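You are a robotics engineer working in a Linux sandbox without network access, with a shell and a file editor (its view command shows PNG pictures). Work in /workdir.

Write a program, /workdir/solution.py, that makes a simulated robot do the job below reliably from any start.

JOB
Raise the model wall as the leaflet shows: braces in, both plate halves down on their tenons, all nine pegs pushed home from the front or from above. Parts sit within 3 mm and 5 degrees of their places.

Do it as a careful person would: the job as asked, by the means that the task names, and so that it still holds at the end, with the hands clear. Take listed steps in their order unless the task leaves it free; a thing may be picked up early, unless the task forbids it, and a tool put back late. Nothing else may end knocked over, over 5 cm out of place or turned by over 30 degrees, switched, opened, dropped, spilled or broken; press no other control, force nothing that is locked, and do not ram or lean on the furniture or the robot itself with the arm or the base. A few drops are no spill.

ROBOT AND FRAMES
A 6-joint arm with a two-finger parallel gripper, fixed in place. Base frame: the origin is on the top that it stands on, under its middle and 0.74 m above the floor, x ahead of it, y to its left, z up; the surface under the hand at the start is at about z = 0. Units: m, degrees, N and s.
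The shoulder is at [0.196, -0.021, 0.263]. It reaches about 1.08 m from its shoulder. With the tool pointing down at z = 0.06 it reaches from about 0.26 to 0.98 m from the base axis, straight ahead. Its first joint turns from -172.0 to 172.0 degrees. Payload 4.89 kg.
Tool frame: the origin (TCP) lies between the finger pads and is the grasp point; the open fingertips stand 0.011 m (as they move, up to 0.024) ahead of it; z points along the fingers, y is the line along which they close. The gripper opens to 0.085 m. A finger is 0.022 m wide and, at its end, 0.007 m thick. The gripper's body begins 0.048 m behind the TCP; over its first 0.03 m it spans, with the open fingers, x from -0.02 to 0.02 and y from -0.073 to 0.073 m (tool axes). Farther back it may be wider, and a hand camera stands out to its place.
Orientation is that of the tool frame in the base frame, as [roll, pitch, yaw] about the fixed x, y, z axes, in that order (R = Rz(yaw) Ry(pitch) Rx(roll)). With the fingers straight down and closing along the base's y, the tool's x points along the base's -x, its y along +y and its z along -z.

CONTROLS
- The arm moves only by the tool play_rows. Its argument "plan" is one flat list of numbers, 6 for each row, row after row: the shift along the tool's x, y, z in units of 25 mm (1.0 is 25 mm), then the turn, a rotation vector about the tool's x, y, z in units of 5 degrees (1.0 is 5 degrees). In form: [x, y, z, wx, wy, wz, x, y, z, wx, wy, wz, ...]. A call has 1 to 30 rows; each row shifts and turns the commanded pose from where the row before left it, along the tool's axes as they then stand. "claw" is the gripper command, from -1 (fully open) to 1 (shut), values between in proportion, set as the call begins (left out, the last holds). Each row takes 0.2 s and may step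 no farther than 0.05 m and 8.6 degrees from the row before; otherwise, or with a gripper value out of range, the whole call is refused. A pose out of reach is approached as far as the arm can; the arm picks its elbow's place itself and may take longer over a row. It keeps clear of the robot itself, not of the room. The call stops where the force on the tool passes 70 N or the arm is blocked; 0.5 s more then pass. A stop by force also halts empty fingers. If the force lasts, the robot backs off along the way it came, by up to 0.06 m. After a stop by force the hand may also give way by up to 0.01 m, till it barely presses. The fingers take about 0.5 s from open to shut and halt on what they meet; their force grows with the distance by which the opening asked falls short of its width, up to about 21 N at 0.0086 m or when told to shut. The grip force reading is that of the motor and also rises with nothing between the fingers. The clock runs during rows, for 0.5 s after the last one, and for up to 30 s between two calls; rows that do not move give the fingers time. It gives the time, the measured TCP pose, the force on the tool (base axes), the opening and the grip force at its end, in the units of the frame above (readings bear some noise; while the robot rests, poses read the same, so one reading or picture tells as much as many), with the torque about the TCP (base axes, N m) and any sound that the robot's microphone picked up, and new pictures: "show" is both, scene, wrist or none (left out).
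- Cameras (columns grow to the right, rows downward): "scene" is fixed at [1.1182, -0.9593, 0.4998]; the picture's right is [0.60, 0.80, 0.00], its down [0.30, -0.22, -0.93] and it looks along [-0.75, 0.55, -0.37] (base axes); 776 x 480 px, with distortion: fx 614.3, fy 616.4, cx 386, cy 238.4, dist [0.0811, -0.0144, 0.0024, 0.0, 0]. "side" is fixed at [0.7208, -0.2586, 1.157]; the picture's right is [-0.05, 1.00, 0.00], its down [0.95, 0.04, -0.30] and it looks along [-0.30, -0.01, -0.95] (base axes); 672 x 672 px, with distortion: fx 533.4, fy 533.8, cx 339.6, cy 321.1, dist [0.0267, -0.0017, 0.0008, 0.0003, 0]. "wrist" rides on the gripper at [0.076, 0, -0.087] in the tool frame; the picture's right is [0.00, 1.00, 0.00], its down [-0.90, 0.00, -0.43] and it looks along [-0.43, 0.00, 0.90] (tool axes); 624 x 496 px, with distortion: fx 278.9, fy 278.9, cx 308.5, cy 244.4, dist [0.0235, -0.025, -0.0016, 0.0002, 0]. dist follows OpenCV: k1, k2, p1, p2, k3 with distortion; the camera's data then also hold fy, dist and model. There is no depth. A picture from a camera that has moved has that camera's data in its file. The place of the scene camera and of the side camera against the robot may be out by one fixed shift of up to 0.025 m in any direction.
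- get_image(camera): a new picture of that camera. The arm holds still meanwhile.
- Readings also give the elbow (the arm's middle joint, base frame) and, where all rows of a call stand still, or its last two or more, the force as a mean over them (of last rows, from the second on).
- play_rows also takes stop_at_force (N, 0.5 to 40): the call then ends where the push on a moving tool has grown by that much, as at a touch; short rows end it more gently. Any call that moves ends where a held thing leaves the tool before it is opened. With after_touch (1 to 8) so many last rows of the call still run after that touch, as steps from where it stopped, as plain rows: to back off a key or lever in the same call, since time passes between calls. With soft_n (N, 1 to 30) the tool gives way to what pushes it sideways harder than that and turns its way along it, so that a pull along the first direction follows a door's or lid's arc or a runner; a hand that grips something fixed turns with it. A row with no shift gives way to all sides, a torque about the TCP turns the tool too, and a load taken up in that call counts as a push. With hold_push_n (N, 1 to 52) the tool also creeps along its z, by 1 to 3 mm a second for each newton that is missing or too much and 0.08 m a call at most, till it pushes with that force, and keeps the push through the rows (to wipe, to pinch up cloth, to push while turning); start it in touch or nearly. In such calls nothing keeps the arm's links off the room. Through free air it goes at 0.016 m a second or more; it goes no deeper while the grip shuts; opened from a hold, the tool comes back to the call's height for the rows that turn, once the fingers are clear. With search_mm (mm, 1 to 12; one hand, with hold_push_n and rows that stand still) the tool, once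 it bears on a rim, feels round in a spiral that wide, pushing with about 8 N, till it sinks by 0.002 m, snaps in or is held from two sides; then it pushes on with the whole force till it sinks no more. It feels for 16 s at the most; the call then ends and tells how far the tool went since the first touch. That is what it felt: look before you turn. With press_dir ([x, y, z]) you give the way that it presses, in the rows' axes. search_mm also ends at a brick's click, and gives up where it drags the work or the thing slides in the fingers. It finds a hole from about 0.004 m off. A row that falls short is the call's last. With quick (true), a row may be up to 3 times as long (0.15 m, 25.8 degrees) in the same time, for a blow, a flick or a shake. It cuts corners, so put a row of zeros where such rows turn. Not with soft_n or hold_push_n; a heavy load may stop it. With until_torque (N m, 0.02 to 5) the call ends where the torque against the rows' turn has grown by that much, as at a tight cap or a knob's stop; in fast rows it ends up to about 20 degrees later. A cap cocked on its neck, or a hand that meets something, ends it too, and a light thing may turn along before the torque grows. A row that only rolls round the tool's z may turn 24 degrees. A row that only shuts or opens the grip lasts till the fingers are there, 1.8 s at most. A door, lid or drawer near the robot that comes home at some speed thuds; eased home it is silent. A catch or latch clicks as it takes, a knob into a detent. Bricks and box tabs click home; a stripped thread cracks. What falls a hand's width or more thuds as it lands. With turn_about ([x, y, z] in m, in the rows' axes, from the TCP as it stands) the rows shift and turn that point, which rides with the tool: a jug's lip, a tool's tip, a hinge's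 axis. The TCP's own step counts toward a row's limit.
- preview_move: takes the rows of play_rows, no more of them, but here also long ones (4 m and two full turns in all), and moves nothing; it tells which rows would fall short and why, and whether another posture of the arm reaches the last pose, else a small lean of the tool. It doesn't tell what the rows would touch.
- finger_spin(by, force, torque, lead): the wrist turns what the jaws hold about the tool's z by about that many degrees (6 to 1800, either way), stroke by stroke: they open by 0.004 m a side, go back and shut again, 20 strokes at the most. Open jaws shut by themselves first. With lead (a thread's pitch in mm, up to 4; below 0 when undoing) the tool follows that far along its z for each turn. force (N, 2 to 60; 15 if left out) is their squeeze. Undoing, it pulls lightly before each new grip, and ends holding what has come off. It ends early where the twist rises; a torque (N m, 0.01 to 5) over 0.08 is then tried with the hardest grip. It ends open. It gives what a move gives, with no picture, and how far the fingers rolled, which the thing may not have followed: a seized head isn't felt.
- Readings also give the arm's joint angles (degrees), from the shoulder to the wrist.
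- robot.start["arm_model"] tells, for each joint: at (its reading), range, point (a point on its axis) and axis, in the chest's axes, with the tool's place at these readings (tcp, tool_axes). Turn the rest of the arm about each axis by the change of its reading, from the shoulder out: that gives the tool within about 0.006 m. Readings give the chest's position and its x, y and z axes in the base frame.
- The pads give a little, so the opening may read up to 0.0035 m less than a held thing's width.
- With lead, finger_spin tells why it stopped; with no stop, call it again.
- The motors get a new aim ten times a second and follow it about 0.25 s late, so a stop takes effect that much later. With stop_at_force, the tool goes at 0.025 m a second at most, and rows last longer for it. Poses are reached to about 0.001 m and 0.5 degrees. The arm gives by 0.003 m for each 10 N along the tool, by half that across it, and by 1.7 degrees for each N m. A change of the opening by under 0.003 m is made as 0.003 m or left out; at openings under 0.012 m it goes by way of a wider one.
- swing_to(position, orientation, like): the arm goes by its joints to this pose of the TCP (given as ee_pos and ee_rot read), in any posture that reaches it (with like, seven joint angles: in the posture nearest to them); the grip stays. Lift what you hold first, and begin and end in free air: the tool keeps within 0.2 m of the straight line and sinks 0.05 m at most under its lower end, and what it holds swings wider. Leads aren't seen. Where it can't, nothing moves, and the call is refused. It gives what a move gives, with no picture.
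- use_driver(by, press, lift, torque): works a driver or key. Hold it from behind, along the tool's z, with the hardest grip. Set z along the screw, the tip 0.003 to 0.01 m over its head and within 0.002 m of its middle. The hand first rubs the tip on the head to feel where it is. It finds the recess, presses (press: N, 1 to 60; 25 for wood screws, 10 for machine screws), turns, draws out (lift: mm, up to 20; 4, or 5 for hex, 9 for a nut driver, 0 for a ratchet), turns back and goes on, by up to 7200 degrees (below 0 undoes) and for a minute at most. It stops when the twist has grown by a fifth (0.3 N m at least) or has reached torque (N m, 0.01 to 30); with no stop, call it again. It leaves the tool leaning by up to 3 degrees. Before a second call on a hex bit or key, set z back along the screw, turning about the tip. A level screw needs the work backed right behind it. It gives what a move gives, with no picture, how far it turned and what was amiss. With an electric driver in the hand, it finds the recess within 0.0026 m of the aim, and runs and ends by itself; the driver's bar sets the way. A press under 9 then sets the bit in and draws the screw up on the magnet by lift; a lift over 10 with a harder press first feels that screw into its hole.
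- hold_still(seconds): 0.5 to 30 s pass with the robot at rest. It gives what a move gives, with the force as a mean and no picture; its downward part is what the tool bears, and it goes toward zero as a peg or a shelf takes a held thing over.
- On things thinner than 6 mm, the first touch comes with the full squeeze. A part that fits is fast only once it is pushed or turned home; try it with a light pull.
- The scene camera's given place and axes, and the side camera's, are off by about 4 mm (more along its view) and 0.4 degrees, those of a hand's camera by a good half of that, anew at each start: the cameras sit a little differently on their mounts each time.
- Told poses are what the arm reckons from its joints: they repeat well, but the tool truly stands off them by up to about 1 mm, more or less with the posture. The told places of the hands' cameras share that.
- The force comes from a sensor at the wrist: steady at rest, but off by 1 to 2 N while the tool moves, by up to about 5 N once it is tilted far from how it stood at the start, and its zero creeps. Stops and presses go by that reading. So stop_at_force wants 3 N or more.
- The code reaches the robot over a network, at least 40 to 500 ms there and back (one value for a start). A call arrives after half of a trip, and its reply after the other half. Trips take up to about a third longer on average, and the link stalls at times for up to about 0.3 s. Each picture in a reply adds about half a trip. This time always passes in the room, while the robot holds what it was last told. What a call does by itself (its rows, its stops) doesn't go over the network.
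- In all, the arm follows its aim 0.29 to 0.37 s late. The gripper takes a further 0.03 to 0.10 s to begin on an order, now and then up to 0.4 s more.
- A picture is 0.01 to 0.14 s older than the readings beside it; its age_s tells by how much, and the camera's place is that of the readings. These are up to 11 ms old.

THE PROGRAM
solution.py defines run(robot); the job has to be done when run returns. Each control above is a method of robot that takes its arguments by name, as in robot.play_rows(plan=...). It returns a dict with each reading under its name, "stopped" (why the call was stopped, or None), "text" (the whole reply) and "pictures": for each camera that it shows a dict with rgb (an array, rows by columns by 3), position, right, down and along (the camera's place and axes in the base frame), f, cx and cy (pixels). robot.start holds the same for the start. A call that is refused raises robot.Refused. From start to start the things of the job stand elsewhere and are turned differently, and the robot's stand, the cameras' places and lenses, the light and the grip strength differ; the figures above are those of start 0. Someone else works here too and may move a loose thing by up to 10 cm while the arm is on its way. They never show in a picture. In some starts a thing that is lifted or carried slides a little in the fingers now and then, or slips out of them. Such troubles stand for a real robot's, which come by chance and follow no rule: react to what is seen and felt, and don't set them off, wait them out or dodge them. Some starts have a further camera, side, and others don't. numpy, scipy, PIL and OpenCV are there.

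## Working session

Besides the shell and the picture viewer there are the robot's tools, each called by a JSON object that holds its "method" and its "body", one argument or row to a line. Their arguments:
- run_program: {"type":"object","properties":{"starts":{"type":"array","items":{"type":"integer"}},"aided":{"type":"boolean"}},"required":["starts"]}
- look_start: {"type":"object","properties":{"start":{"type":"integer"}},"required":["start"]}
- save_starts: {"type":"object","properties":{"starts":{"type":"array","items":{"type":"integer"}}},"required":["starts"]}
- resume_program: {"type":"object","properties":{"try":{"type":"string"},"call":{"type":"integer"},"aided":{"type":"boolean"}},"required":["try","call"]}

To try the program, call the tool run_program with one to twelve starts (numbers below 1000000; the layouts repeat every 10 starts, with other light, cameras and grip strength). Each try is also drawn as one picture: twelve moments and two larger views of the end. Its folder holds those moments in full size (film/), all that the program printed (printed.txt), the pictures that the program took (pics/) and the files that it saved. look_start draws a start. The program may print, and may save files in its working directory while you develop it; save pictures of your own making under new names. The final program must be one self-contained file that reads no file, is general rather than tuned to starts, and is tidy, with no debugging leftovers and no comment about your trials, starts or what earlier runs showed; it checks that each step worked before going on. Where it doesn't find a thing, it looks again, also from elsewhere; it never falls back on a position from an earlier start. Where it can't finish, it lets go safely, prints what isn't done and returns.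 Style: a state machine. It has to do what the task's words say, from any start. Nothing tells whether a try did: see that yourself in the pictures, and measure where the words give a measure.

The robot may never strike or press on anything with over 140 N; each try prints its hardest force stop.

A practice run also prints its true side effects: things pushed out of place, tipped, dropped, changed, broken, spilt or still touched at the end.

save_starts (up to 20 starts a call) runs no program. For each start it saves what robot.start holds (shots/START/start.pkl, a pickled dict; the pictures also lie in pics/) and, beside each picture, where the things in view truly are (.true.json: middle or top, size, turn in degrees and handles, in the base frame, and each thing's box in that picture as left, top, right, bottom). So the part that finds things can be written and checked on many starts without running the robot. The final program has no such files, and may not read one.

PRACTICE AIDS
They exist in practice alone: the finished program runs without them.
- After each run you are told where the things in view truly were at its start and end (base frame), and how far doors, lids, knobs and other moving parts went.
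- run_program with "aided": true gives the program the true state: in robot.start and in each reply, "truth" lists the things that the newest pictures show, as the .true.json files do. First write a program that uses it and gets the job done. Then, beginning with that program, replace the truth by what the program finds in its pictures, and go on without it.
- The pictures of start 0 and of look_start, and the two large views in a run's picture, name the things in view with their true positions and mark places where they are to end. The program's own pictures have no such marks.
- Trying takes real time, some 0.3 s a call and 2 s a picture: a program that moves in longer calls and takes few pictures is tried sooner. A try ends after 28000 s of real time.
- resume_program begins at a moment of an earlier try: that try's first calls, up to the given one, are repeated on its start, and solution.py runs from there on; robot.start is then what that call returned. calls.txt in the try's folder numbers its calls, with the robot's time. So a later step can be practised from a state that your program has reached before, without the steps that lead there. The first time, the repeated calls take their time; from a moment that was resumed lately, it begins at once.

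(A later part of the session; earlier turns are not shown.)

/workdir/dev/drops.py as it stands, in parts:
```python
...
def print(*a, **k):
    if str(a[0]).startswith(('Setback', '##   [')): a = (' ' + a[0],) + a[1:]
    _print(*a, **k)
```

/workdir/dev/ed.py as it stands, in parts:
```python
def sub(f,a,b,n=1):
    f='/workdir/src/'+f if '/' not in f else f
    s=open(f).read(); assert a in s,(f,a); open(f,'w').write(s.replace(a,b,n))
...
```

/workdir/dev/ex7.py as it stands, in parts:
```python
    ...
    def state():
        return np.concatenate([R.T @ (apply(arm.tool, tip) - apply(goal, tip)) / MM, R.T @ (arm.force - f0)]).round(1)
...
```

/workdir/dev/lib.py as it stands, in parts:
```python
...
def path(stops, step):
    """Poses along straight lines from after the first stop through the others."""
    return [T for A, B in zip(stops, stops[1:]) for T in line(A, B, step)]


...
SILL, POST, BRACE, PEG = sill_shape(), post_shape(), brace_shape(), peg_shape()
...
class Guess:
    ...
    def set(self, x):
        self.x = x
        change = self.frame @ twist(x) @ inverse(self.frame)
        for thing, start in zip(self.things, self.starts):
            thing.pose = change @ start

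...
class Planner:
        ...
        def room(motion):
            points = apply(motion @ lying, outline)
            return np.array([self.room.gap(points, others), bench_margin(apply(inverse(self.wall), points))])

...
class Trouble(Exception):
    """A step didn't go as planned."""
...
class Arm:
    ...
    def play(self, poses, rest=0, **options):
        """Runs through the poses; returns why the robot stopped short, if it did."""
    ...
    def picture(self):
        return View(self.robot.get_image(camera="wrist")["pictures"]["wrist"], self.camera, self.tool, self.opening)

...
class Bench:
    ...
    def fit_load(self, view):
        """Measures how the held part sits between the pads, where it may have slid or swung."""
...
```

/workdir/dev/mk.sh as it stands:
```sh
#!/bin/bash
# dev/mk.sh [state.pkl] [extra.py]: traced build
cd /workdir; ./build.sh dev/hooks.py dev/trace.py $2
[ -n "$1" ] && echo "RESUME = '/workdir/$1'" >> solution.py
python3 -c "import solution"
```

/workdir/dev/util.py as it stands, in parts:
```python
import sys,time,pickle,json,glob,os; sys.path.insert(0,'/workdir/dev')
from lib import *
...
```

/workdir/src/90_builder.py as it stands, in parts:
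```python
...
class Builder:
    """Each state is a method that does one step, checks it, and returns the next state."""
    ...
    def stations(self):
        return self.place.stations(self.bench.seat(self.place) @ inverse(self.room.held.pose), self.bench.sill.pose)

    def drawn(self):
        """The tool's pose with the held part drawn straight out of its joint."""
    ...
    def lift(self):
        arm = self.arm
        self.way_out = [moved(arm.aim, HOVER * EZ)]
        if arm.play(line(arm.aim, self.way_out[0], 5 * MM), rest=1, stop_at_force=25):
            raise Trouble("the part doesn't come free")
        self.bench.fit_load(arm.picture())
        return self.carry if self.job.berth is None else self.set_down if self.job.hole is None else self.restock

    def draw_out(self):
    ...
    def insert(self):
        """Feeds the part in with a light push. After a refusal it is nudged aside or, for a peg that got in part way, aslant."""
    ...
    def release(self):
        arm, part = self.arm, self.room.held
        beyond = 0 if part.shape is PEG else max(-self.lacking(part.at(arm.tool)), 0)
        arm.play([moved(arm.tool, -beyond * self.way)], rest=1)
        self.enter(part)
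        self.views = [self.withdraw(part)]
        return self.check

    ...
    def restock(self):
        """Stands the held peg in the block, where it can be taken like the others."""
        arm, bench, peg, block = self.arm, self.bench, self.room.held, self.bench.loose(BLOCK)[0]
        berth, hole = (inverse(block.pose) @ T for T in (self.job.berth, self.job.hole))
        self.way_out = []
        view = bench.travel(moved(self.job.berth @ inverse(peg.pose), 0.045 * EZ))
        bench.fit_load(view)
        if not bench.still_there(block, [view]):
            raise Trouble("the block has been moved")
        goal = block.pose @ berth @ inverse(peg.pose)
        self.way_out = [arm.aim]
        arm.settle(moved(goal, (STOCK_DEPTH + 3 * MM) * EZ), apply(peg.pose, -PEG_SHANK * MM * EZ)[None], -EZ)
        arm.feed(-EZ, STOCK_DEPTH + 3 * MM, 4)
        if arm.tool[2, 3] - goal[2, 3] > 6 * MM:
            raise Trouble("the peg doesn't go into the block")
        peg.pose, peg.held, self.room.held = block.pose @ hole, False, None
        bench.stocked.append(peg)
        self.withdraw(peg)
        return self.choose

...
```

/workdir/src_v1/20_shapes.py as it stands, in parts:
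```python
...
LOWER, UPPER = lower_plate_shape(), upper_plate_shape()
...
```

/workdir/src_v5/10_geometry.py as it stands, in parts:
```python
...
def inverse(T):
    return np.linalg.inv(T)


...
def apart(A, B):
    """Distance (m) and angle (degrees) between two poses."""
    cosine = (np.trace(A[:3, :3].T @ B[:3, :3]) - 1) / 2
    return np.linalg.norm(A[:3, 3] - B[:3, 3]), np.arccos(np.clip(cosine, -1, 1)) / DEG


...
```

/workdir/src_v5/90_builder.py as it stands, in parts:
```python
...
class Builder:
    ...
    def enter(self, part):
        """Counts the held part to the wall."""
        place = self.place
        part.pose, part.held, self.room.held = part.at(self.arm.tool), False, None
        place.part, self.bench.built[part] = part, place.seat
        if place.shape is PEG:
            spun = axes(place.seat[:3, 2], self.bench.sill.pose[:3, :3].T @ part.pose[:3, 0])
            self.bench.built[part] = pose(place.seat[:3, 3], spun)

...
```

```bash
cd /workdir; cat dev/hooks.py dev/trace.py dev/drops.py dev/tr.sh dev/ed.py; cat src/65_plan.py
```

```text
# ---- dev hooks
import pickle, time
np.set_printoptions(precision=2, suppress=True, linewidth=200)
LOG = []
TRUTH = [None]
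_View_init = View.__init__
def _vi(self, picture, camera, tool, opening):
    _View_init(self, picture, camera, tool, opening)
    self.number = len(LOG); LOG.append(1)
    pickle.dump(dict(picture=picture, tool=tool, mount=camera.mount, opening=opening, truth=TRUTH[0]), open('view%03d.pkl' % self.number, 'wb'))
View.__init__ = _vi
def six(T):
    return np.concatenate([T[:3, 3] / MM, rotvec(T) / DEG])
import io
CALLS = [0]
VERBOSE = True
class Counting:
    def __init__(s, r): s.r = r; s.start = r.start; s.Refused = r.Refused
    def __getattr__(s, n):
        f = getattr(s.r, n)
        def g(**k):
            CALLS[0] += 1
            r = f(**k)
            if isinstance(r, dict) and r.get('truth'): TRUTH[0] = r['truth']
            if isinstance(r, dict) and (r.get('stopped') or 'out of reach' in r.get('text', '')) and VERBOSE: print('   !', CALLS[0], repr(r.get('stopped'))[:200], r['text'][:130].replace('\n', ' | '), '...', r['text'][-200:].replace('\n', ' | '))
            if n == 'preview_move' and r.get('would fall short') and VERBOSE: print('   ? preview', CALLS[0], r['text'][:300].replace('\n', ' | '))
            return r
        return g
def _registry():
    return [SILL, BLOCK, LOWER, UPPER, POST, BRACE, PEG, STAND, LEAFLET] + [g for s in (POST, BRACE, PEG, LOWER, UPPER) for g in GRIPS[s] + TURNING_GRIPS.get(s, [])]
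def checkpoint(obj):
    reg = {id(o): k for k, o in enumerate(_registry())}
    G = globals()
    class P(pickle.Pickler):
        def persistent_id(s, o):
            if isinstance(o, Counting): return 'robot'
            if isinstance(o, type) and G.get(o.__name__) is o and o.__module__ == Thing.__module__: return 'cls:' + o.__name__
            return reg.get(id(o))
    P(open('state%04d.pkl' % CALLS[0], 'wb')).dump(obj)
def restore(path, robot):
    reg = _registry()
    G = globals()
    class U(pickle.Unpickler):
        def persistent_load(s, k): return robot if k == 'robot' else G[k[4:]] if isinstance(k, str) else reg[k]
    CALLS[0] = int(path[-8:-4])
    return U(open(path, 'rb')).load()
def save_fit(name, views, things):
    reg = _registry()
    pickle.dump(([v.number for v in views], [(reg.index(t.shape), t.pose, t.held) for t in things]), open('fit%03d_%s.pkl' % (views[-1].number, name), 'wb'))
def gx(g): return '%s s%.2f n%d' % ((g.x / np.repeat([MM, DEG], 3)).round(1), g.support, g.samples)

# ---- dev trace of the Builder: goes to trace.txt; only setbacks are printed
import builtins, traceback
RESUME = None
REAL_CAP = 4500
_TRACE = []
def print(*a, **k):
    if not _TRACE: _TRACE.append(open('trace.txt', 'w'))
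    builtins.print(*a, **k, file=_TRACE[0]); _TRACE[0].flush()
    if str(a[0]).startswith(('Setback', 'Not done', 'The wall', '##')): builtins.print(*a, **k)
NAMES = {SILL: 'sill', BLOCK: 'block', LOWER: 'lower', UPPER: 'upper', POST: 'post', BRACE: 'brace', PEG: 'peg'}
def r1(x): return np.round(x, 1) + 0.0
BUILDER = []
def inwall(T):
    b = BUILDER[0].bench
    T = inverse(b.wall if b.wall is not None else b.sill.pose if b.sill else np.eye(4)) @ T
    return np.round(np.concatenate([T[:3, 3] / MM, Rotation.from_matrix(T[:3, :3]).as_euler('xyz', degrees=True)])).astype(int)
_fit = Bench.fit
def _tfit(self, things, views, frame, spread, *a, **k):
    g = _fit(self, things, views, frame, spread, *a, **k)
    what = 'wall' if things[0].shape is SILL else NAMES[things[0].shape] + (' held' if things[0].held else '')
    rel = ''
    if len(things) == 1 and things[0] in self.built and what != 'wall':
        rel = str(r1(six(inverse(self.sill.pose @ pose(self.built[things[0]][:3, 3])) @ things[0].pose @ pose(rotation=self.built[things[0]][:3, :3].T))))
    print('    fit', what, 'v%s' % [v.number for v in views], gx(g), rel)
    save_fit('x', views, self.room.things)
    return g
Bench.fit = _tfit
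_find = Finder.find
def _tfind(self, shape, *a, **k):
    fit, log = self.fit, {}
    def logged(*a, **k):
        s, t = fit(*a, **k); log[t] = s; return s, t
    self.fit = logged; t0 = time.time()
    r = _find(self, shape, *a, **k); del self.fit
    print('    find', NAMES[shape], 'v%s' % [v.number for v in self.views], ['%s s%.2f' % (inwall(t.pose), log[t]) for t in r], 'others', r1(100 * np.array(sorted((s for t, s in log.items() if t not in r), reverse=True)[:4])), '%.0fs' % (time.time() - t0))
    save_fit('f', self.views, self.known + r)
    return r
Finder.find = _tfind
_feed = Arm.feed
def _tfeed(self, way, distance, force, *a, **k):
    R = BUILDER[0].bench.wall[:3, :3]; p0, f0 = self.tool[:3, 3], self.force; rows = []
    play = self.play
    def logged(*a, **k):
        s = play(*a, **k); rows.append(((self.tool[:3, 3] - p0) @ way / MM, R.T @ (self.force - f0), s)); return s
    self.play = logged
    try: r = _feed(self, way, distance, force, *a, **k)
    finally:
        del self.play
        last = np.zeros(3); out = []
        for n, (d, f, s) in enumerate(rows):
            if np.linalg.norm(f - last) > 1.5 or s or n == len(rows) - 1: out.append('%.1f:%d,%d,%d%s' % (d, *np.round(f), ' ' + s if s else '')); last = f
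        print('    feed %.1f |' % (distance / MM), ' '.join(out))
    return r
Arm.feed = _tfeed
_lacking = Builder.lacking
def _tlack(self, T):
    r = _lacking(self, T); self.last_lack = r; return r
Builder.lacking = _tlack
_step = Builder.step
def _tstep(self, state):
    if state.__name__ in ('choose', 'search'): checkpoint(self)
    t0 = time.time(); self.last_lack = None; before = self.setbacks; t = self.arm.reply['t']; p0 = self.arm.tool
    print('%s [%s] call %d t %.0f' % (state.__name__, self.place.name if self.place else '', CALLS[0], t))
    r = _step(self, state)
    if self.setbacks > before:
        e = self.trouble
        if not isinstance(e, Trouble): print('## ' + ''.join(traceback.format_exception(e))[-600:])
        print('##   [%s] call %d, %.0f s and %.0f mm into the state, tool %s' % (self.place.name, CALLS[0], self.arm.reply['t'] - t, apart(p0, self.arm.tool)[0] / MM, inwall(self.arm.tool)[:3]))
        self.trouble = type(e)(str(e)) if isinstance(e, Trouble) else Trouble(str(e))
    if self.last_lack is not None: print('    lacking %.1f' % (self.last_lack / MM))
    if state.__name__ == 'choose' and self.job: print('    job', self.job.place.name, inwall(self.job.part.pose), 'cost %.1f' % self.job.cost, 'berth %s' % inwall(self.job.berth) if self.job.berth is not None else '', '%.0fs' % (time.time() - t0))
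    if state.__name__ == 'grasp': print('    width %.1f' % (self.arm.opening / MM))
    return r
Builder.step = _tstep
def run(robot):
    t0 = time.time()
    robot = Counting(robot)
    b = restore(RESUME, robot) if RESUME else Builder(robot)
    BUILDER[:] = [b]
    state = b.choose if RESUME else b.survey
    while state and time.time() - t0 < REAL_CAP: state = b.step(state)
    if state: print('## cut off by the dev cap')
    checkpoint(b)
    print('## %d calls, %.0f s real, %.0f s cpu, %.0f s robot' % (CALLS[0], time.time() - t0, time.process_time(), b.arm.reply['t']))

# ---- dev: forced drops, to exercise the recovery
DROP_P = {POST: 0.15, BRACE: 0.17, LOWER: 0.3, UPPER: 0.3, PEG: 0.3}
DROP = dict(left=None, rng=None, count=collections.Counter())
_play = Arm.play
def _dplay(self, poses, rest=0, **options):
    poses = list(poses)
    if DROP['left'] is not None and BUILDER[0].room.held and poses:
        gone = np.cumsum([apart(A, B)[0] for A, B in zip([self.aim] + poses, poses)])
        if gone[-1] > DROP['left']:
            k = int(np.searchsorted(gone, DROP['left'])) + 1
            DROP['left'] = None
            _play(self, poses[:k])
            part = BUILDER[0].room.held
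            print('    DROP', NAMES[part.shape], 'at', inwall(part.at(self.tool)))
            claw = np.interp(self.opening + 25 * MM, (0, 7.9 * MM, 47.2 * MM, 71.9 * MM, FULL_OPENING), (1, 0.8, -0.1, -0.7, -1))
            try: _play(self, poses[k:k + 1], rest=4, claw=float(claw))
            except Slipped: pass
            try: self.grip(0)
            except Slipped: pass
            raise Slipped('dropped on purpose')
        DROP['left'] -= gone[-1]
    return _play(self, poses, rest, **options)
Arm.play = _dplay
_tstep0 = Builder.step
def _dstep(self, state):
    if DROP['rng'] is None: DROP['rng'] = np.random.default_rng(int(self.arm.robot.start['pictures']['wrist']['rgb'].astype(int).sum()))
    if state.__name__ == 'lift' and self.job.berth is None:
        shape = self.room.held.shape
        if DROP['rng'].uniform() < DROP_P[shape] and DROP['count'][shape] < (3 if shape is PEG else 1):
            DROP['left'] = DROP['rng'].uniform(0.02, 0.32); DROP['count'][shape] += 1
    elif state.__name__ != 'carry': DROP['left'] = None
    r = _tstep0(self, state)
    if state.__name__ == 'search' and TRUTH[0] and self.bench.wall is not None:
        W = inverse(self.bench.wall)
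        for t in TRUTH[0]:
            if 'centre' in t:
                c = apply(W, np.array(t['centre'], float))
                near = min([np.linalg.norm(apply(W, o.centre) - c) for o in self.room.things])
                if near > 0.008: print('    truth unmatched', t['name'], np.round(c / MM), t.get('yaw'), 'nearest %.0f' % (near / MM))
    return r
Builder.step = _dstep
_print = print
def print(*a, **k):
    if str(a[0]).startswith(('Setback', '##   [')): a = (' ' + a[0],) + a[1:]
    _print(*a, **k)
#!/bin/bash
# dev/tr.sh RUN FROM COUNT: condensed trace from the first line that matches FROM
awk -v pat="$2" 'f||$0~pat{f=1;print}' /workdir/runs/$1/trace.txt | grep -vE "^    fit|lacking|^(lift|carry|present|release|check|approach|recover|back_out|insert) |width|^ ##" | head -${3:-40} | cut -c1-170
def sub(f,a,b,n=1):
    f='/workdir/src/'+f if '/' not in f else f
    s=open(f).read(); assert a in s,(f,a); open(f,'w').write(s.replace(a,b,n))
def between(f,a,b,new):
    f='/workdir/src/'+f if '/' not in f else f
    s=open(f).read(); i=s.index(a); j=s.index(b,i) if b else len(s); open(f,'w').write(s[:i]+new+s[j:])

# ---------------------------------------------------------------- the leaflet's steps and the grips

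class Place:
    """A part's seat in the wall's frame, the way in and its length, the points that lead, and the places that take it.

    For a peg, draw is the direction in which the tenon's hole lies off the plate's until the peg draws them together.
    """

    CLEAR = 3.2 * MM

    def __init__(self, name, shape, seat, way, travel, tips, hosts=(), draw=np.zeros(3)):
        self.name, self.shape, self.seat, self.hosts, self.draw = name, shape, seat, hosts, draw
        self.way, self.travel, self.tips = way, travel * MM, np.array(tips) * MM
        self.part, self.home, self.failures = None, False, 0

    def mouth(self, tool, wall):
        """The tool's pose just before the joint, given its pose at the seat."""
        return moved(tool, -(self.travel + self.CLEAR) * wall[:3, :3] @ self.way)

    def stations(self, tool, wall):
        """The poses on the way there; the joint is measured from the first and the last."""
        mouth, way = self.mouth(tool, wall), wall[:3, :3] @ self.way
        if self.shape is BRACE:
            return [mouth @ shift(z=-0.05), mouth]
        if self.shape in PLATES:
            return [moved(mouth, -0.025 * way - 0.078 * wall[:3, 1]), moved(mouth, -0.015 * way), mouth]
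        if self.shape is PEG:
            return [moved(mouth, -0.035 * way), moved(mouth, -0.02 * way)]
        return [moved(mouth, -0.025 * way), mouth]


def leaflet():
    """The leaflet's steps, each a list of places."""
    shoulder = SILL_TOP + POST_HEIGHT
    posts = [Place(f"the {name} post", POST, shift(x * MM, 0, SILL_TOP * MM), -EZ, 26, [(x, 0, SILL_TOP - 26)])
             for name, x in zip(("left", "middle", "right"), POSTS_X)]
    braces, draws = [], {}
    for number, (k, side) in enumerate(((0, 1), (1, -1), (1, 1), (2, -1)), 1):
        centre = np.array([POSTS_X[k] + side * (POST_WIDTH + BRACE_RUN) / 2, 0, shoulder - BRACE_RUN / 2]) * MM
        seat = pose(centre, axes(side * EY, side * EX + EZ))
        braces.append(Place(f"brace {number}", BRACE, seat, -side * EX, 18.8, [(POSTS_X[k], 0, shoulder - BRACE_RUN)], [posts[k]]))
        draws[POSTS_X[k] + side * (POST_WIDTH // 2 + BRACE_RUN)] = unit(side * EX - EZ)
    lower = Place("the lower plate half", LOWER, shift(z=shoulder * MM), -EZ, 21, [(x, 0, shoulder) for x in LOWER_HOLES_X],
                  [posts[0], braces[0], braces[1], posts[1]])
    upper = Place("the upper plate half", UPPER, shift(z=shoulder * MM), -EZ, 24, [(x, 0, shoulder) for x in UPPER_HOLES_X],
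                  [braces[2], braces[3], posts[2]])
< truncated lines 256-329 >
...n) + abs(along)) / 15)


BALANCE = {LOWER: -119, UPPER: 128}
MIDDLES = {POST: 70 * EZ, BRACE: 0 * EZ, PEG: 4 * EZ, **{plate: x * EX + 24 * EZ for plate, x in BALANCE.items()}}
GRIPS = {POST: list(post_grips()), BRACE: list(brace_grips()), PEG: list(peg_grips()),
         **{plate: list(plate_grips(x)) for plate, x in BALANCE.items()}}
TURNING_GRIPS = {POST: list(turning_grips(POST, EZ, [(EX, 0, 44), (-EX, 0, 44), (EY, 0, 40), (-EY, 0, 40)])),
                 BRACE: list(turning_grips(BRACE, EX, [(EY, -4, 18), (-EY, -4, 18)])), PEG: list(stray_peg_grips()),
                 **{plate: list(turning_grips(plate, EX, [(EY, 0, 48), (-EY, 0, 48), (EZ, -2, 44)])) for plate in PLATES}}
SYMMETRIES = {POST: [np.eye(4), turn(EZ, 180)], BRACE: [np.eye(4), turn(EY, 180)], LOWER: [np.eye(4)], UPPER: [np.eye(4)],
              PEG: [turn(EZ, angle) for angle in range(0, 360, 45)]}

JAW_ROOMS = {14 * MM: 0, 9 * MM: 0.4, 5.5 * MM: 1.2}  # How much wider than a part the jaws may open, and the cost.
BERTHS = list(itertools.product((-0.1, 0.05, -0.25, 0.2, -0.4, 0.35), (-0.2, -0.14)))  # Where to lay parts (the wall's frame).
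SHOVE_STEP = 0.01
LAP_OPENING = 66 * MM
STOCK_DEPTH = 22 * MM  # How far a peg is put into the block; it drops the rest.


def middle(part):
    return apply(part.pose, MIDDLES[part.shape] * MM)


def slides(part, contact, step):
    """How far a part has moved on the bench after each step of a fingertip that sticks to it."""
    motion, drag = np.eye(4), 0.55 * part.shape.radius
    while True:
        pivot = apply(motion, middle(part))
        lever = np.cross(EZ, apply(motion, contact) - pivot) / drag
        slide = np.linalg.solve(np.eye(3) + np.outer(lever, lever), step)
        motion = pose(slide) @ about(pivot, EZ, lever @ slide / drag / DEG) @ motion
        yield motion


class Handling:
    """One way to bring a part to a place or, with a berth, to another pose on the bench or in a hole of the block."""

    def __init__(self, place, part, grip, opening, cost, symmetry=np.eye(4), berth=None, hole=None):
        self.place, self.part, self.grip, self.opening = place, part, grip, opening
        self.cost, self.symmetry, self.berth, self.hole = cost, symmetry, berth, hole


class Shove:
    """A push on a part by the shut fingertips: the tool's pose before it, and its shift."""

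    def __init__(self, part, tool, stroke, cost):
        self.part, self.tool, self.stroke, self.cost = part, tool, stroke, cost


class Planner:
    """Chooses which part goes where next, and how it is held. Misses are extra costs for grips that have failed."""

    def __init__(self, room, wall, misses):
        self.room, self.wall, self.misses = room, wall, misses

    def difficulty(self, poses, opening, part):
        """A cost for working at these poses: infinite if one is blocked, and high if they are cramped."""
        cost, kinematics = 0.0, self.room.kinematics
        for tool in poses:
            clearance = self.room.clearance(tool, opening, ignore=[part])
            if clearance < 1 * MM:
                return np.inf
            slack = kinematics.slack(kinematics.solve(tool))
            cost = max(cost, max(0, 1 - clearance / (8 * MM)) + 4 * max(0, 1 - slack / 12) ** 2 + 0.6 * max(0, 1 - slack / 30))
        return cost

    def uncovered(self, part):
        """Whether the part can go straight up."""
        others = [thing for thing in self.room.things if thing is not part and thing.shape is not BLOCK]
        return all(self.room.load_gap(shift(z=up * MM), Thing(part.shape, part.pose, held=True), others) > -1.5 * MM for up in (8, 20, 40, 60))

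    def picking(self, part, grip):
        """The cost of taking the part by this grip, and how far to open for it."""
        tool = part.pose @ grip.taking
        options = [(np.inf, 0.0)]
        upright = tool[2, 2] < -0.4 and (part.shape is not PEG or abs(tool[2, 1]) < 0.3)
        if part.lowest > 0.08 or upright and lowest_of_hand(tool, grip.width) > part.lowest + 0.5 * MM:
            for room, cost in JAW_ROOMS.items():
                opening = grip.width + room
                if cost < min(options)[0] and self.room.hand_gap(tool, opening, [part]) > 0.5 * MM:
                    options.append((cost + self.difficulty([tool, tool @ shift(z=-0.06), moved(tool, 0.06 * EZ)], opening, part), opening))
        return min(options)

    def placing(self, place, part, tool_in_part, width):
        tool = self.wall @ place.seat @ tool_in_part
        last = moved(tool, -4 * MM * (place.shape is PEG) * self.wall[:3, :3] @ place.way)
        way_in = [last, place.mouth(tool, self.wall), place.stations(tool, self.wall)[0]]
        cost = self.difficulty(way_in + [last @ shift(z=-0.05)], width + 7 * MM, part)
        load = Thing(place.shape, inverse(tool_in_part), held=True)
        return cost if cost < np.inf and min(self.room.load_room(T, load) for T in way_in) > 0.012 else np.inf

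    def best(self, place, parts):
        """The best way to bring one of these parts to the place, or None."""
        best, bound, placings = None, np.inf, {}
        for grip, part in itertools.product(sorted(GRIPS[place.shape], key=lambda g: g.cost), parts):
            cost = grip.cost + self.misses[grip]
            picking, opening = self.picking(part, grip) if cost < bound else (np.inf, 0)
            cost += picking
            for symmetry in SYMMETRIES[place.shape][:1 if part is place.part else None]:
                if cost < bound:
                    key = (np.round(symmetry @ grip.pose, 4) + 0.0).tobytes()
                    if key not in placings:
                        placings[key] = self.placing(place, part, symmetry @ grip.pose, grip.width)
                    if cost + placings[key] < bound:
                        bound = cost + placings[key]
                        best = Handling(place, part, grip, opening, bound, symmetry)
        return best

    def first(self, places, parts):
        """The handling to begin with so that the other parts can still be fetched and set."""
        known = {}

        def outlook(places, parts):
            if not places or not parts:
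                return 0.0, None
            if (places, parts) not in known:
                options = [(1e4, None)]
                for place, part in itertools.product(places, parts):
                    handling = self.best(place, [part])
                    if handling:
                        lying, part.pose = part.pose, self.wall @ place.seat
                        options.append((handling.cost ** 2 + outlook(places - {place}, parts - {part})[0] * 0.99, handling))
                        part.pose = lying
                known[places, parts] = min(options, key=lambda option: option[0])
            return known[places, parts]

        return outlook(frozenset(places), frozenset(parts))[1]

    def rests(self, part, sides):
        """Poses in which the part could lie clear of all else, with one of these sides down."""
        others = [thing for thing in self.room.things if thing is not part]
        for (x, y), yaw, side in itertools.product(BERTHS, range(0, 360, 30), sides):
            rest = shift(x, y) @ turn(EZ, yaw) @ resting(part.shape, nearest_side(part.shape, side))
            if bench_margin(apply(rest, part.shape.corners)) > 0.03 and self.room.gap(apply(self.wall @ rest, part.shape.outline), others) > 0.03:
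                yield self.wall @ rest

    def laying(self, part, hold, width, rest):
        """The cost of letting the part go so that it comes to this rest, and its pose when it is let go.

        Where the hand would have to lie on the bench, the part is left on its edge to tip over.
        """
        tool, berth, opening = rest @ hold, rest, width + 9 * MM
        for tilt in (32, 37, 42) if abs(tool[2, 2]) < 0.3 else ():
            berth = about(apply(rest, part.shape.centre), np.cross((rest @ hold)[:3, 2], -EZ), tilt) @ rest
            tool = berth @ hold
            if lowest_of_hand(tool, opening) > Thing(part.shape, berth).lowest - 1 * MM:
                break
        if tool[2, 2] > -0.4:
            return np.inf, None
        lift = EZ * max(-Thing(part.shape, berth).lowest, 1.5 * MM - lowest_of_hand(tool, opening))
        tool = moved(tool, lift)
        return self.difficulty([tool, tool @ shift(z=-0.06), moved(tool, 0.06 * EZ)], opening, part), moved(berth, lift)

    def berths(self, held):
        """Poses in which a held part may be let go."""
        hold = inverse(held.pose)
        for rest in self.rests(held, [hold[:3, 2]]):
            cost, berth = self.laying(held, hold, 44 * MM, rest)
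            if cost < 1:
                yield berth

    def takes(self, place, part):
        """The ways to pick a part up, wherever it is to go."""
        for grip in GRIPS[part.shape] + TURNING_GRIPS[part.shape]:
            cost, opening = self.picking(part, grip)
            if cost < np.inf:
                yield Handling(place, part, grip, opening, grip.cost + self.misses[grip] + cost)

    def restocking(self, place, part, holes):
        """A way to stand a stray peg in one of these holes of the block, or None."""
        def options():
            for take in sorted((take for take in self.takes(place, part) if take.grip in GRIPS[PEG]), key=lambda take: take.cost)[:8]:
                for hole, symmetry in itertools.product(holes, SYMMETRIES[PEG]):
                    berth = hole @ symmetry @ shift(z=PEG_SHANK * MM - STOCK_DEPTH)
                    tool = berth @ take.grip.pose
                    cost = self.difficulty([tool, tool @ shift(z=-0.05), moved(tool, 0.045 * EZ)], take.grip.width + 9 * MM, part)
                    if cost < np.inf:
                        yield Handling(place, part, take.grip, take.opening, take.cost + cost, berth=berth, hole=hole)

        return min(itertools.islice(options(), 150), key=lambda option: option.cost, default=None)

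    def pinching(self):
        """The tool's pose for pinching the lap from above, or None."""
        top = self.wall @ shift(z=(SILL_TOP + POST_HEIGHT + PLATE_HEIGHT) * MM)
        grips = [Grip((0, 0, 0), leaning(-EZ, EX, lean), end * EX, 36, 44, abs(lean) / 20) for lean in (0, 20, -20) for end in (1, -1)]
        costs = [grip.cost + self.difficulty([top @ grip.pose, top @ grip.pose @ shift(z=-0.06)], LAP_OPENING, None) for grip in grips]
        return top @ grips[np.argmin(costs)].pose if min(costs) < np.inf else None

    def restaging(self, place, part):
        """A way to lay a part down anew so that it can then be brought to the place, or None."""
        takes = sorted(self.takes(place, part), key=lambda take: take.cost)[:6]
        # A plate that lies upside down is turned over in two goes.
        halfway = part.shape in PLATES and part.pose[2, 2] < -0.5
        sides = [EY, -EY] if halfway else {BRACE: [-EZ, EZ], LOWER: [-EZ], UPPER: [-EZ]}.get(part.shape, [-part.pose[2, :3]])

        def options():
            for rest in self.rests(part, sides):
                layings = [(*self.laying(part, take.grip.pose, take.grip.width, rest), take) for take in takes]
                cost, berth, take = min(layings, key=lambda laying: laying[0] + laying[2].cost)
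                lying, part.pose = part.pose, rest
                onward = cost < np.inf and (take if halfway else self.best(place, [part]))
                part.pose = lying
                if onward:
                    yield Handling(place, part, take.grip, take.opening, take.cost + cost + onward.cost, berth=berth)

        return min(itertools.islice(options(), 10), key=lambda option: option.cost, default=None) if takes else None

    def pushers(self, part, contact, way, distance):
        """The ways to push a part this far, from behind a point in it."""
        across = np.cross(EZ, way)
        leans = [(0, 0)] + list(itertools.product((20, 40, 55), range(0, 360, 45)))
        for (lean, bearing), roll in itertools.product(leans, range(0, 360, 45 if part.shape is PEG else 90)):
            tool = pose(contact, axes(leaning(-EZ, leaning(way, across, bearing), lean), leaning(way, across, roll))) @ shift(z=-fingertip(0))
            if self.room.kinematics.solve(tool) is None:
                continue
            tool = moved(tool, (max(part.lowest + 2.5 * MM, contact[2] - 6 * MM) - lowest_of_hand(tool, 0)) * EZ)
            while (gap := self.room.hand_gap(tool, 0, [part])) < 3 * MM:
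                tool = moved(tool, -(4 * MM - gap) * way)
            stroke = (distance + gap) * way
            stops = [tool @ shift(z=-0.06), tool, moved(tool, stroke), moved(tool, stroke) @ shift(z=-0.06)]
            cost = self.difficulty(stops[1:2] + path(stops, 0.025) + stops[:1], 0, part)
            if cost < np.inf:
                yield Shove(part, tool, stroke, cost + abs(lean) / 40)

    def freeing(self, place, part, contact, way):
        """How far a part has to be pushed at this point till it can be picked up, or None. A peg slides along what it meets."""
        lying, others = part.pose, [thing for thing in self.room.things + self.room.fixtures if thing is not part]
        outline = MIDDLES[PEG][None] * MM if part.shape is PEG else part.shape.outline

        def room(motion):
            points = apply(motion @ lying, outline)
            return np.array([self.room.gap(points, others), bench_margin(apply(inverse(self.wall), points))])

        least, freed = np.minimum(room(np.eye(4)), (0, 0.03)) - 4 * MM, []
        for count, motion in enumerate(slides(part, contact, SHOVE_STEP * way), 1):
            if count > 18 or len(freed) == 3 or (room(motion) < least).any():
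                break
            part.pose = motion @ flat(part)
            if count > 2 and self.room.gap(apply(part.pose, part.shape.outline), others) > -4 * MM and any(self.takes(place, part)):
                freed.append(count * SHOVE_STEP)
            part.pose = lying
        return max(freed, default=None)

    def shoving(self, place, part, rng):
        """A push after which a part could be picked up, or None. Chance varies it, as parts go astray when pushed."""
        length = unit(part.pose[:3, part.shape.half.argmax()] * (1, 1, 0) + 1e-6 * EX)
        pushes = [(0, 0), (180, 0), *itertools.product((90, -90, 65, -65, 115, -115), (0, 0.4, -0.4, 0.8, -0.8))]
        options = []
        for angle, along in itertools.product(range(0, 360, 15), [0]) if part.shape is PEG else pushes:
            way = leaning(length, np.cross(EZ, length), angle)
            contact = middle(part) + along * part.shape.half.max() * length
            distance = any(self.pushers(part, contact, way, 0.02)) and self.freeing(place, part, contact, way)
            for shove in itertools.islice(self.pushers(part, contact, way, distance), 4) if distance else ():
                options.append((shove.cost + 10 * distance + abs(along) + 0.5 * (angle % 90 > 0) + rng.uniform(), shove))
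        return min(options, key=lambda option: option[0], default=(0, None))[1]
```

```bash
cd /workdir; cat > dev/faults.py <<'EOF'

# ---- dev: false alarms, to exercise the recovery
FAULT = dict(rng=None, count=collections.Counter(), reset=set())
FAULT_P = dict(lift=0.04, carry=0.05, present=0.12, back_out=0.35, draw_out=0.3, restock=0.0, check=0.03)
_tstep1 = Builder.step
def _fstep(self, state):
    if FAULT['rng'] is None: FAULT['rng'] = np.random.default_rng(int(self.arm.robot.start['pictures']['wrist']['rgb'].astype(int).sum()))
    rng, name = FAULT['rng'], state.__name__
    def wrapped():
        r = state()
        place = self.place
        if name == 'check' and place.home and place.name not in FAULT['reset']:
            p = {BRACE: 0.3, POST: 0.1, LOWER: 0.15, UPPER: 0.15, PEG: 0.0}[place.shape]
            if rng.uniform() < p:
                FAULT['reset'].add(place.name); place.home = False; self.presses[place] = 3
                print('## FAULT re-set', place.name)
        if name == 'sight_tenons' and 'tenon' + place.name not in FAULT['reset'] and rng.uniform() < 0.5:
            FAULT['reset'].add('tenon' + place.name)
            host = rng.choice([h for h in place.hosts if h.shape is BRACE]); host.home = False
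            print('## FAULT tenon of', host.name)
            return self.choose
        if rng.uniform() < FAULT_P.get(name, 0) and FAULT['count'][name] < 2 and sum(FAULT['count'].values()) < 5:
            FAULT['count'][name] += 1
            raise (Amiss if name == 'check' or name != 'lift' and name != 'draw_out' and rng.uniform() < 0.5 else Trouble)('FAULT')
        return r
    wrapped.__name__ = name
    return _tstep1(self, wrapped)
Builder.step = _fstep
EOF
python3 - <<'EOF'
import sys; sys.path.insert(0,'/workdir/dev')
from ed import *
sub('90_builder.py','''        arm, part = self.arm, self.room.held
        self.way_out = []
        berths = itertools.chain(''','''        arm, part = self.arm, self.room.held
        self.way_out = []
        berths = itertools.chain(''')
EOF
grep -n "way_out" src/*.py; grep -n "state == self" src/*.py
```

```text
src/90_builder.py:26:        self.views, self.way_out = [], []
src/90_builder.py:187:        self.way_out = [moved(arm.aim, HOVER * EZ)]
src/90_builder.py:188:        if arm.play(line(arm.aim, self.way_out[0], 5 * MM), rest=1, stop_at_force=25):
src/90_builder.py:196:        self.way_out = [self.drawn()] + self.stations()[::-1]
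src/90_builder.py:197:        if arm.play(line(arm.aim, self.way_out[0], 4 * MM), rest=1, stop_at_force=GENTLE_PULL):
src/90_builder.py:200:        if arm.play(path(self.way_out, 5 * MM), rest=1, stop_at_force=GENTLE_PULL):
src/90_builder.py:207:        self.way_out = []
src/90_builder.py:219:        self.way_out = stops[::-1]
src/90_builder.py:239:        self.way_out = [mouth] + self.stations()[::-1]
src/90_builder.py:273:        place.part, self.bench.built[part], self.way_out = part, place.seat, []
src/90_builder.py:365:        way_out, self.way_out = self.way_out, []
src/90_builder.py:368:        if holding and not arm.play(path([arm.aim] + way_out, 5 * MM), rest=1, stop_at_force=GENTLE_PULL):
src/90_builder.py:386:        self.way_out = []
src/90_builder.py:403:        self.way_out = []
src/90_builder.py:409:        self.way_out = [arm.aim]
src/90_builder.py:44:            if state == self.finish:
```

```bash
cd /workdir; python3 - <<'EOF'
import sys; sys.path.insert(0,'/workdir/dev')
from ed import *
f='90_builder.py'
sub(f,'''            raise Trouble("the part doesn't come free")
        self.bench.fit_load(arm.picture())
        return self.carry if''','''            raise Trouble("the part doesn't come free")
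        self.way_out = []
        self.bench.fit_load(arm.picture())
        return self.carry if''')
sub(f,'''            raise Trouble("the part doesn't come free")
        return self.carry
''','''            raise Trouble("the part doesn't come free")
        self.way_out = []
        return self.carry
''')
sub(f,'''inverse(self.room.held.pose)
        self.way_out = []
''','''inverse(self.room.held.pose)
''')
sub(f,'''        place.part, self.bench.built[part], self.way_out = part, place.seat, []
''','''        place.part, self.bench.built[part] = part, place.seat
''')
sub(f,'''        arm, part = self.arm, self.room.held
        self.way_out = []
        berths''','''        arm, part = self.arm, self.room.held
        berths''')
sub(f,'''(self.job.berth, self.job.hole))
        self.way_out = []
''','''(self.job.berth, self.job.hole))
''')
sub(f,'''        way_out, self.way_out = self.way_out, []
        arm.play([arm.tool], rest=2)
''','''        gaps = [apart(T, arm.tool)[0] for T in self.way_out]
        way_out, self.way_out = self.way_out[np.argmin(gaps or [0]):], []
        arm.play([arm.tool], rest=2)
''')
sub(f,'''        self.views, self.way_out = [], []
''','''        self.views = []
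        self.way_out = []  # The poses that take a held part back into free air.
''')
EOF
grep -n "def path" -A12 src/10_geometry.py; cat src/10_geometry.py | sed -n 1,93p; dev/mk.sh "" dev/faults.py
```

```text
90:def path(stops, step):
91-    """Poses along straight lines from after the first stop through the others."""
92-    return [T for A, B in zip(stops, stops[1:]) for T in line(A, B, step)]
93-
import collections
import contextlib
import itertools

import cv2
import numpy as np
from scipy.optimize import linprog
from scipy.spatial import ConvexHull
from scipy.spatial.transform import Rotation

MM = 0.001
DEG = np.pi / 180
EX, EY, EZ = np.eye(3)


# ---------------------------------------------------------------- poses

def unit(v):
    v = np.asarray(v, float)
    return v / (np.linalg.norm(v, axis=-1, keepdims=True) + 1e-12)


def pose(position=(0, 0, 0), rotation=None):
    T = np.eye(4)
    T[:3, 3] = position
    if rotation is not None:
        T[:3, :3] = rotation
    return T


def shift(x=0.0, y=0.0, z=0.0):
    return pose((x, y, z))


def spin(rotvec):
    return cv2.Rodrigues(np.asarray(rotvec, float).reshape(3, 1))[0]


def turn(axis, degrees):
    return pose(rotation=spin(np.asarray(axis) * degrees * DEG))


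def about(point, axis, degrees):
    """A turn about a line through a point."""
    return pose(point) @ turn(unit(axis), degrees) @ pose(-point)


def twist(x):
    return pose(x[:3], spin(x[3:]))


def rotvec(T):
    return Rotation.from_matrix(T[:3, :3]).as_rotvec()


def inverse(T):
    return np.linalg.inv(T)


def apply(T, points):
    return points @ T[:3, :3].T + T[:3, 3]


def moved(T, offset):
    return pose(T[:3, 3] + offset, T[:3, :3])


def axes(z, x):
    """The rotation with this z axis whose x axis is nearest to x."""
    z = unit(z)
    x = unit(x - z * (z @ x))
    return np.column_stack([x, np.cross(z, x), z])


def apart(A, B):
    """Distance (m) and angle (degrees) between two poses."""
    cosine = (np.trace(A[:3, :3].T @ B[:3, :3]) - 1) / 2
    return np.linalg.norm(A[:3, 3] - B[:3, 3]), np.arccos(np.clip(cosine, -1, 1)) / DEG


def line(A, B, step, angle=7.0):
    """Evenly spaced poses from after A up to B."""
    distance, degrees = apart(A, B)
    count = int(max(1, np.ceil(distance / step), np.ceil(degrees / angle)))
    rotation = rotvec(inverse(A) @ B)
    return [pose(A[:3, 3] + s * (B[:3, 3] - A[:3, 3]), A[:3, :3] @ spin(s * rotation))
            for s in np.arange(1, count + 1) / count]


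def path(stops, step):
    """Poses along straight lines from after the first stop through the others."""
    return [T for A, B in zip(stops, stops[1:]) for T in line(A, B, step)]
```

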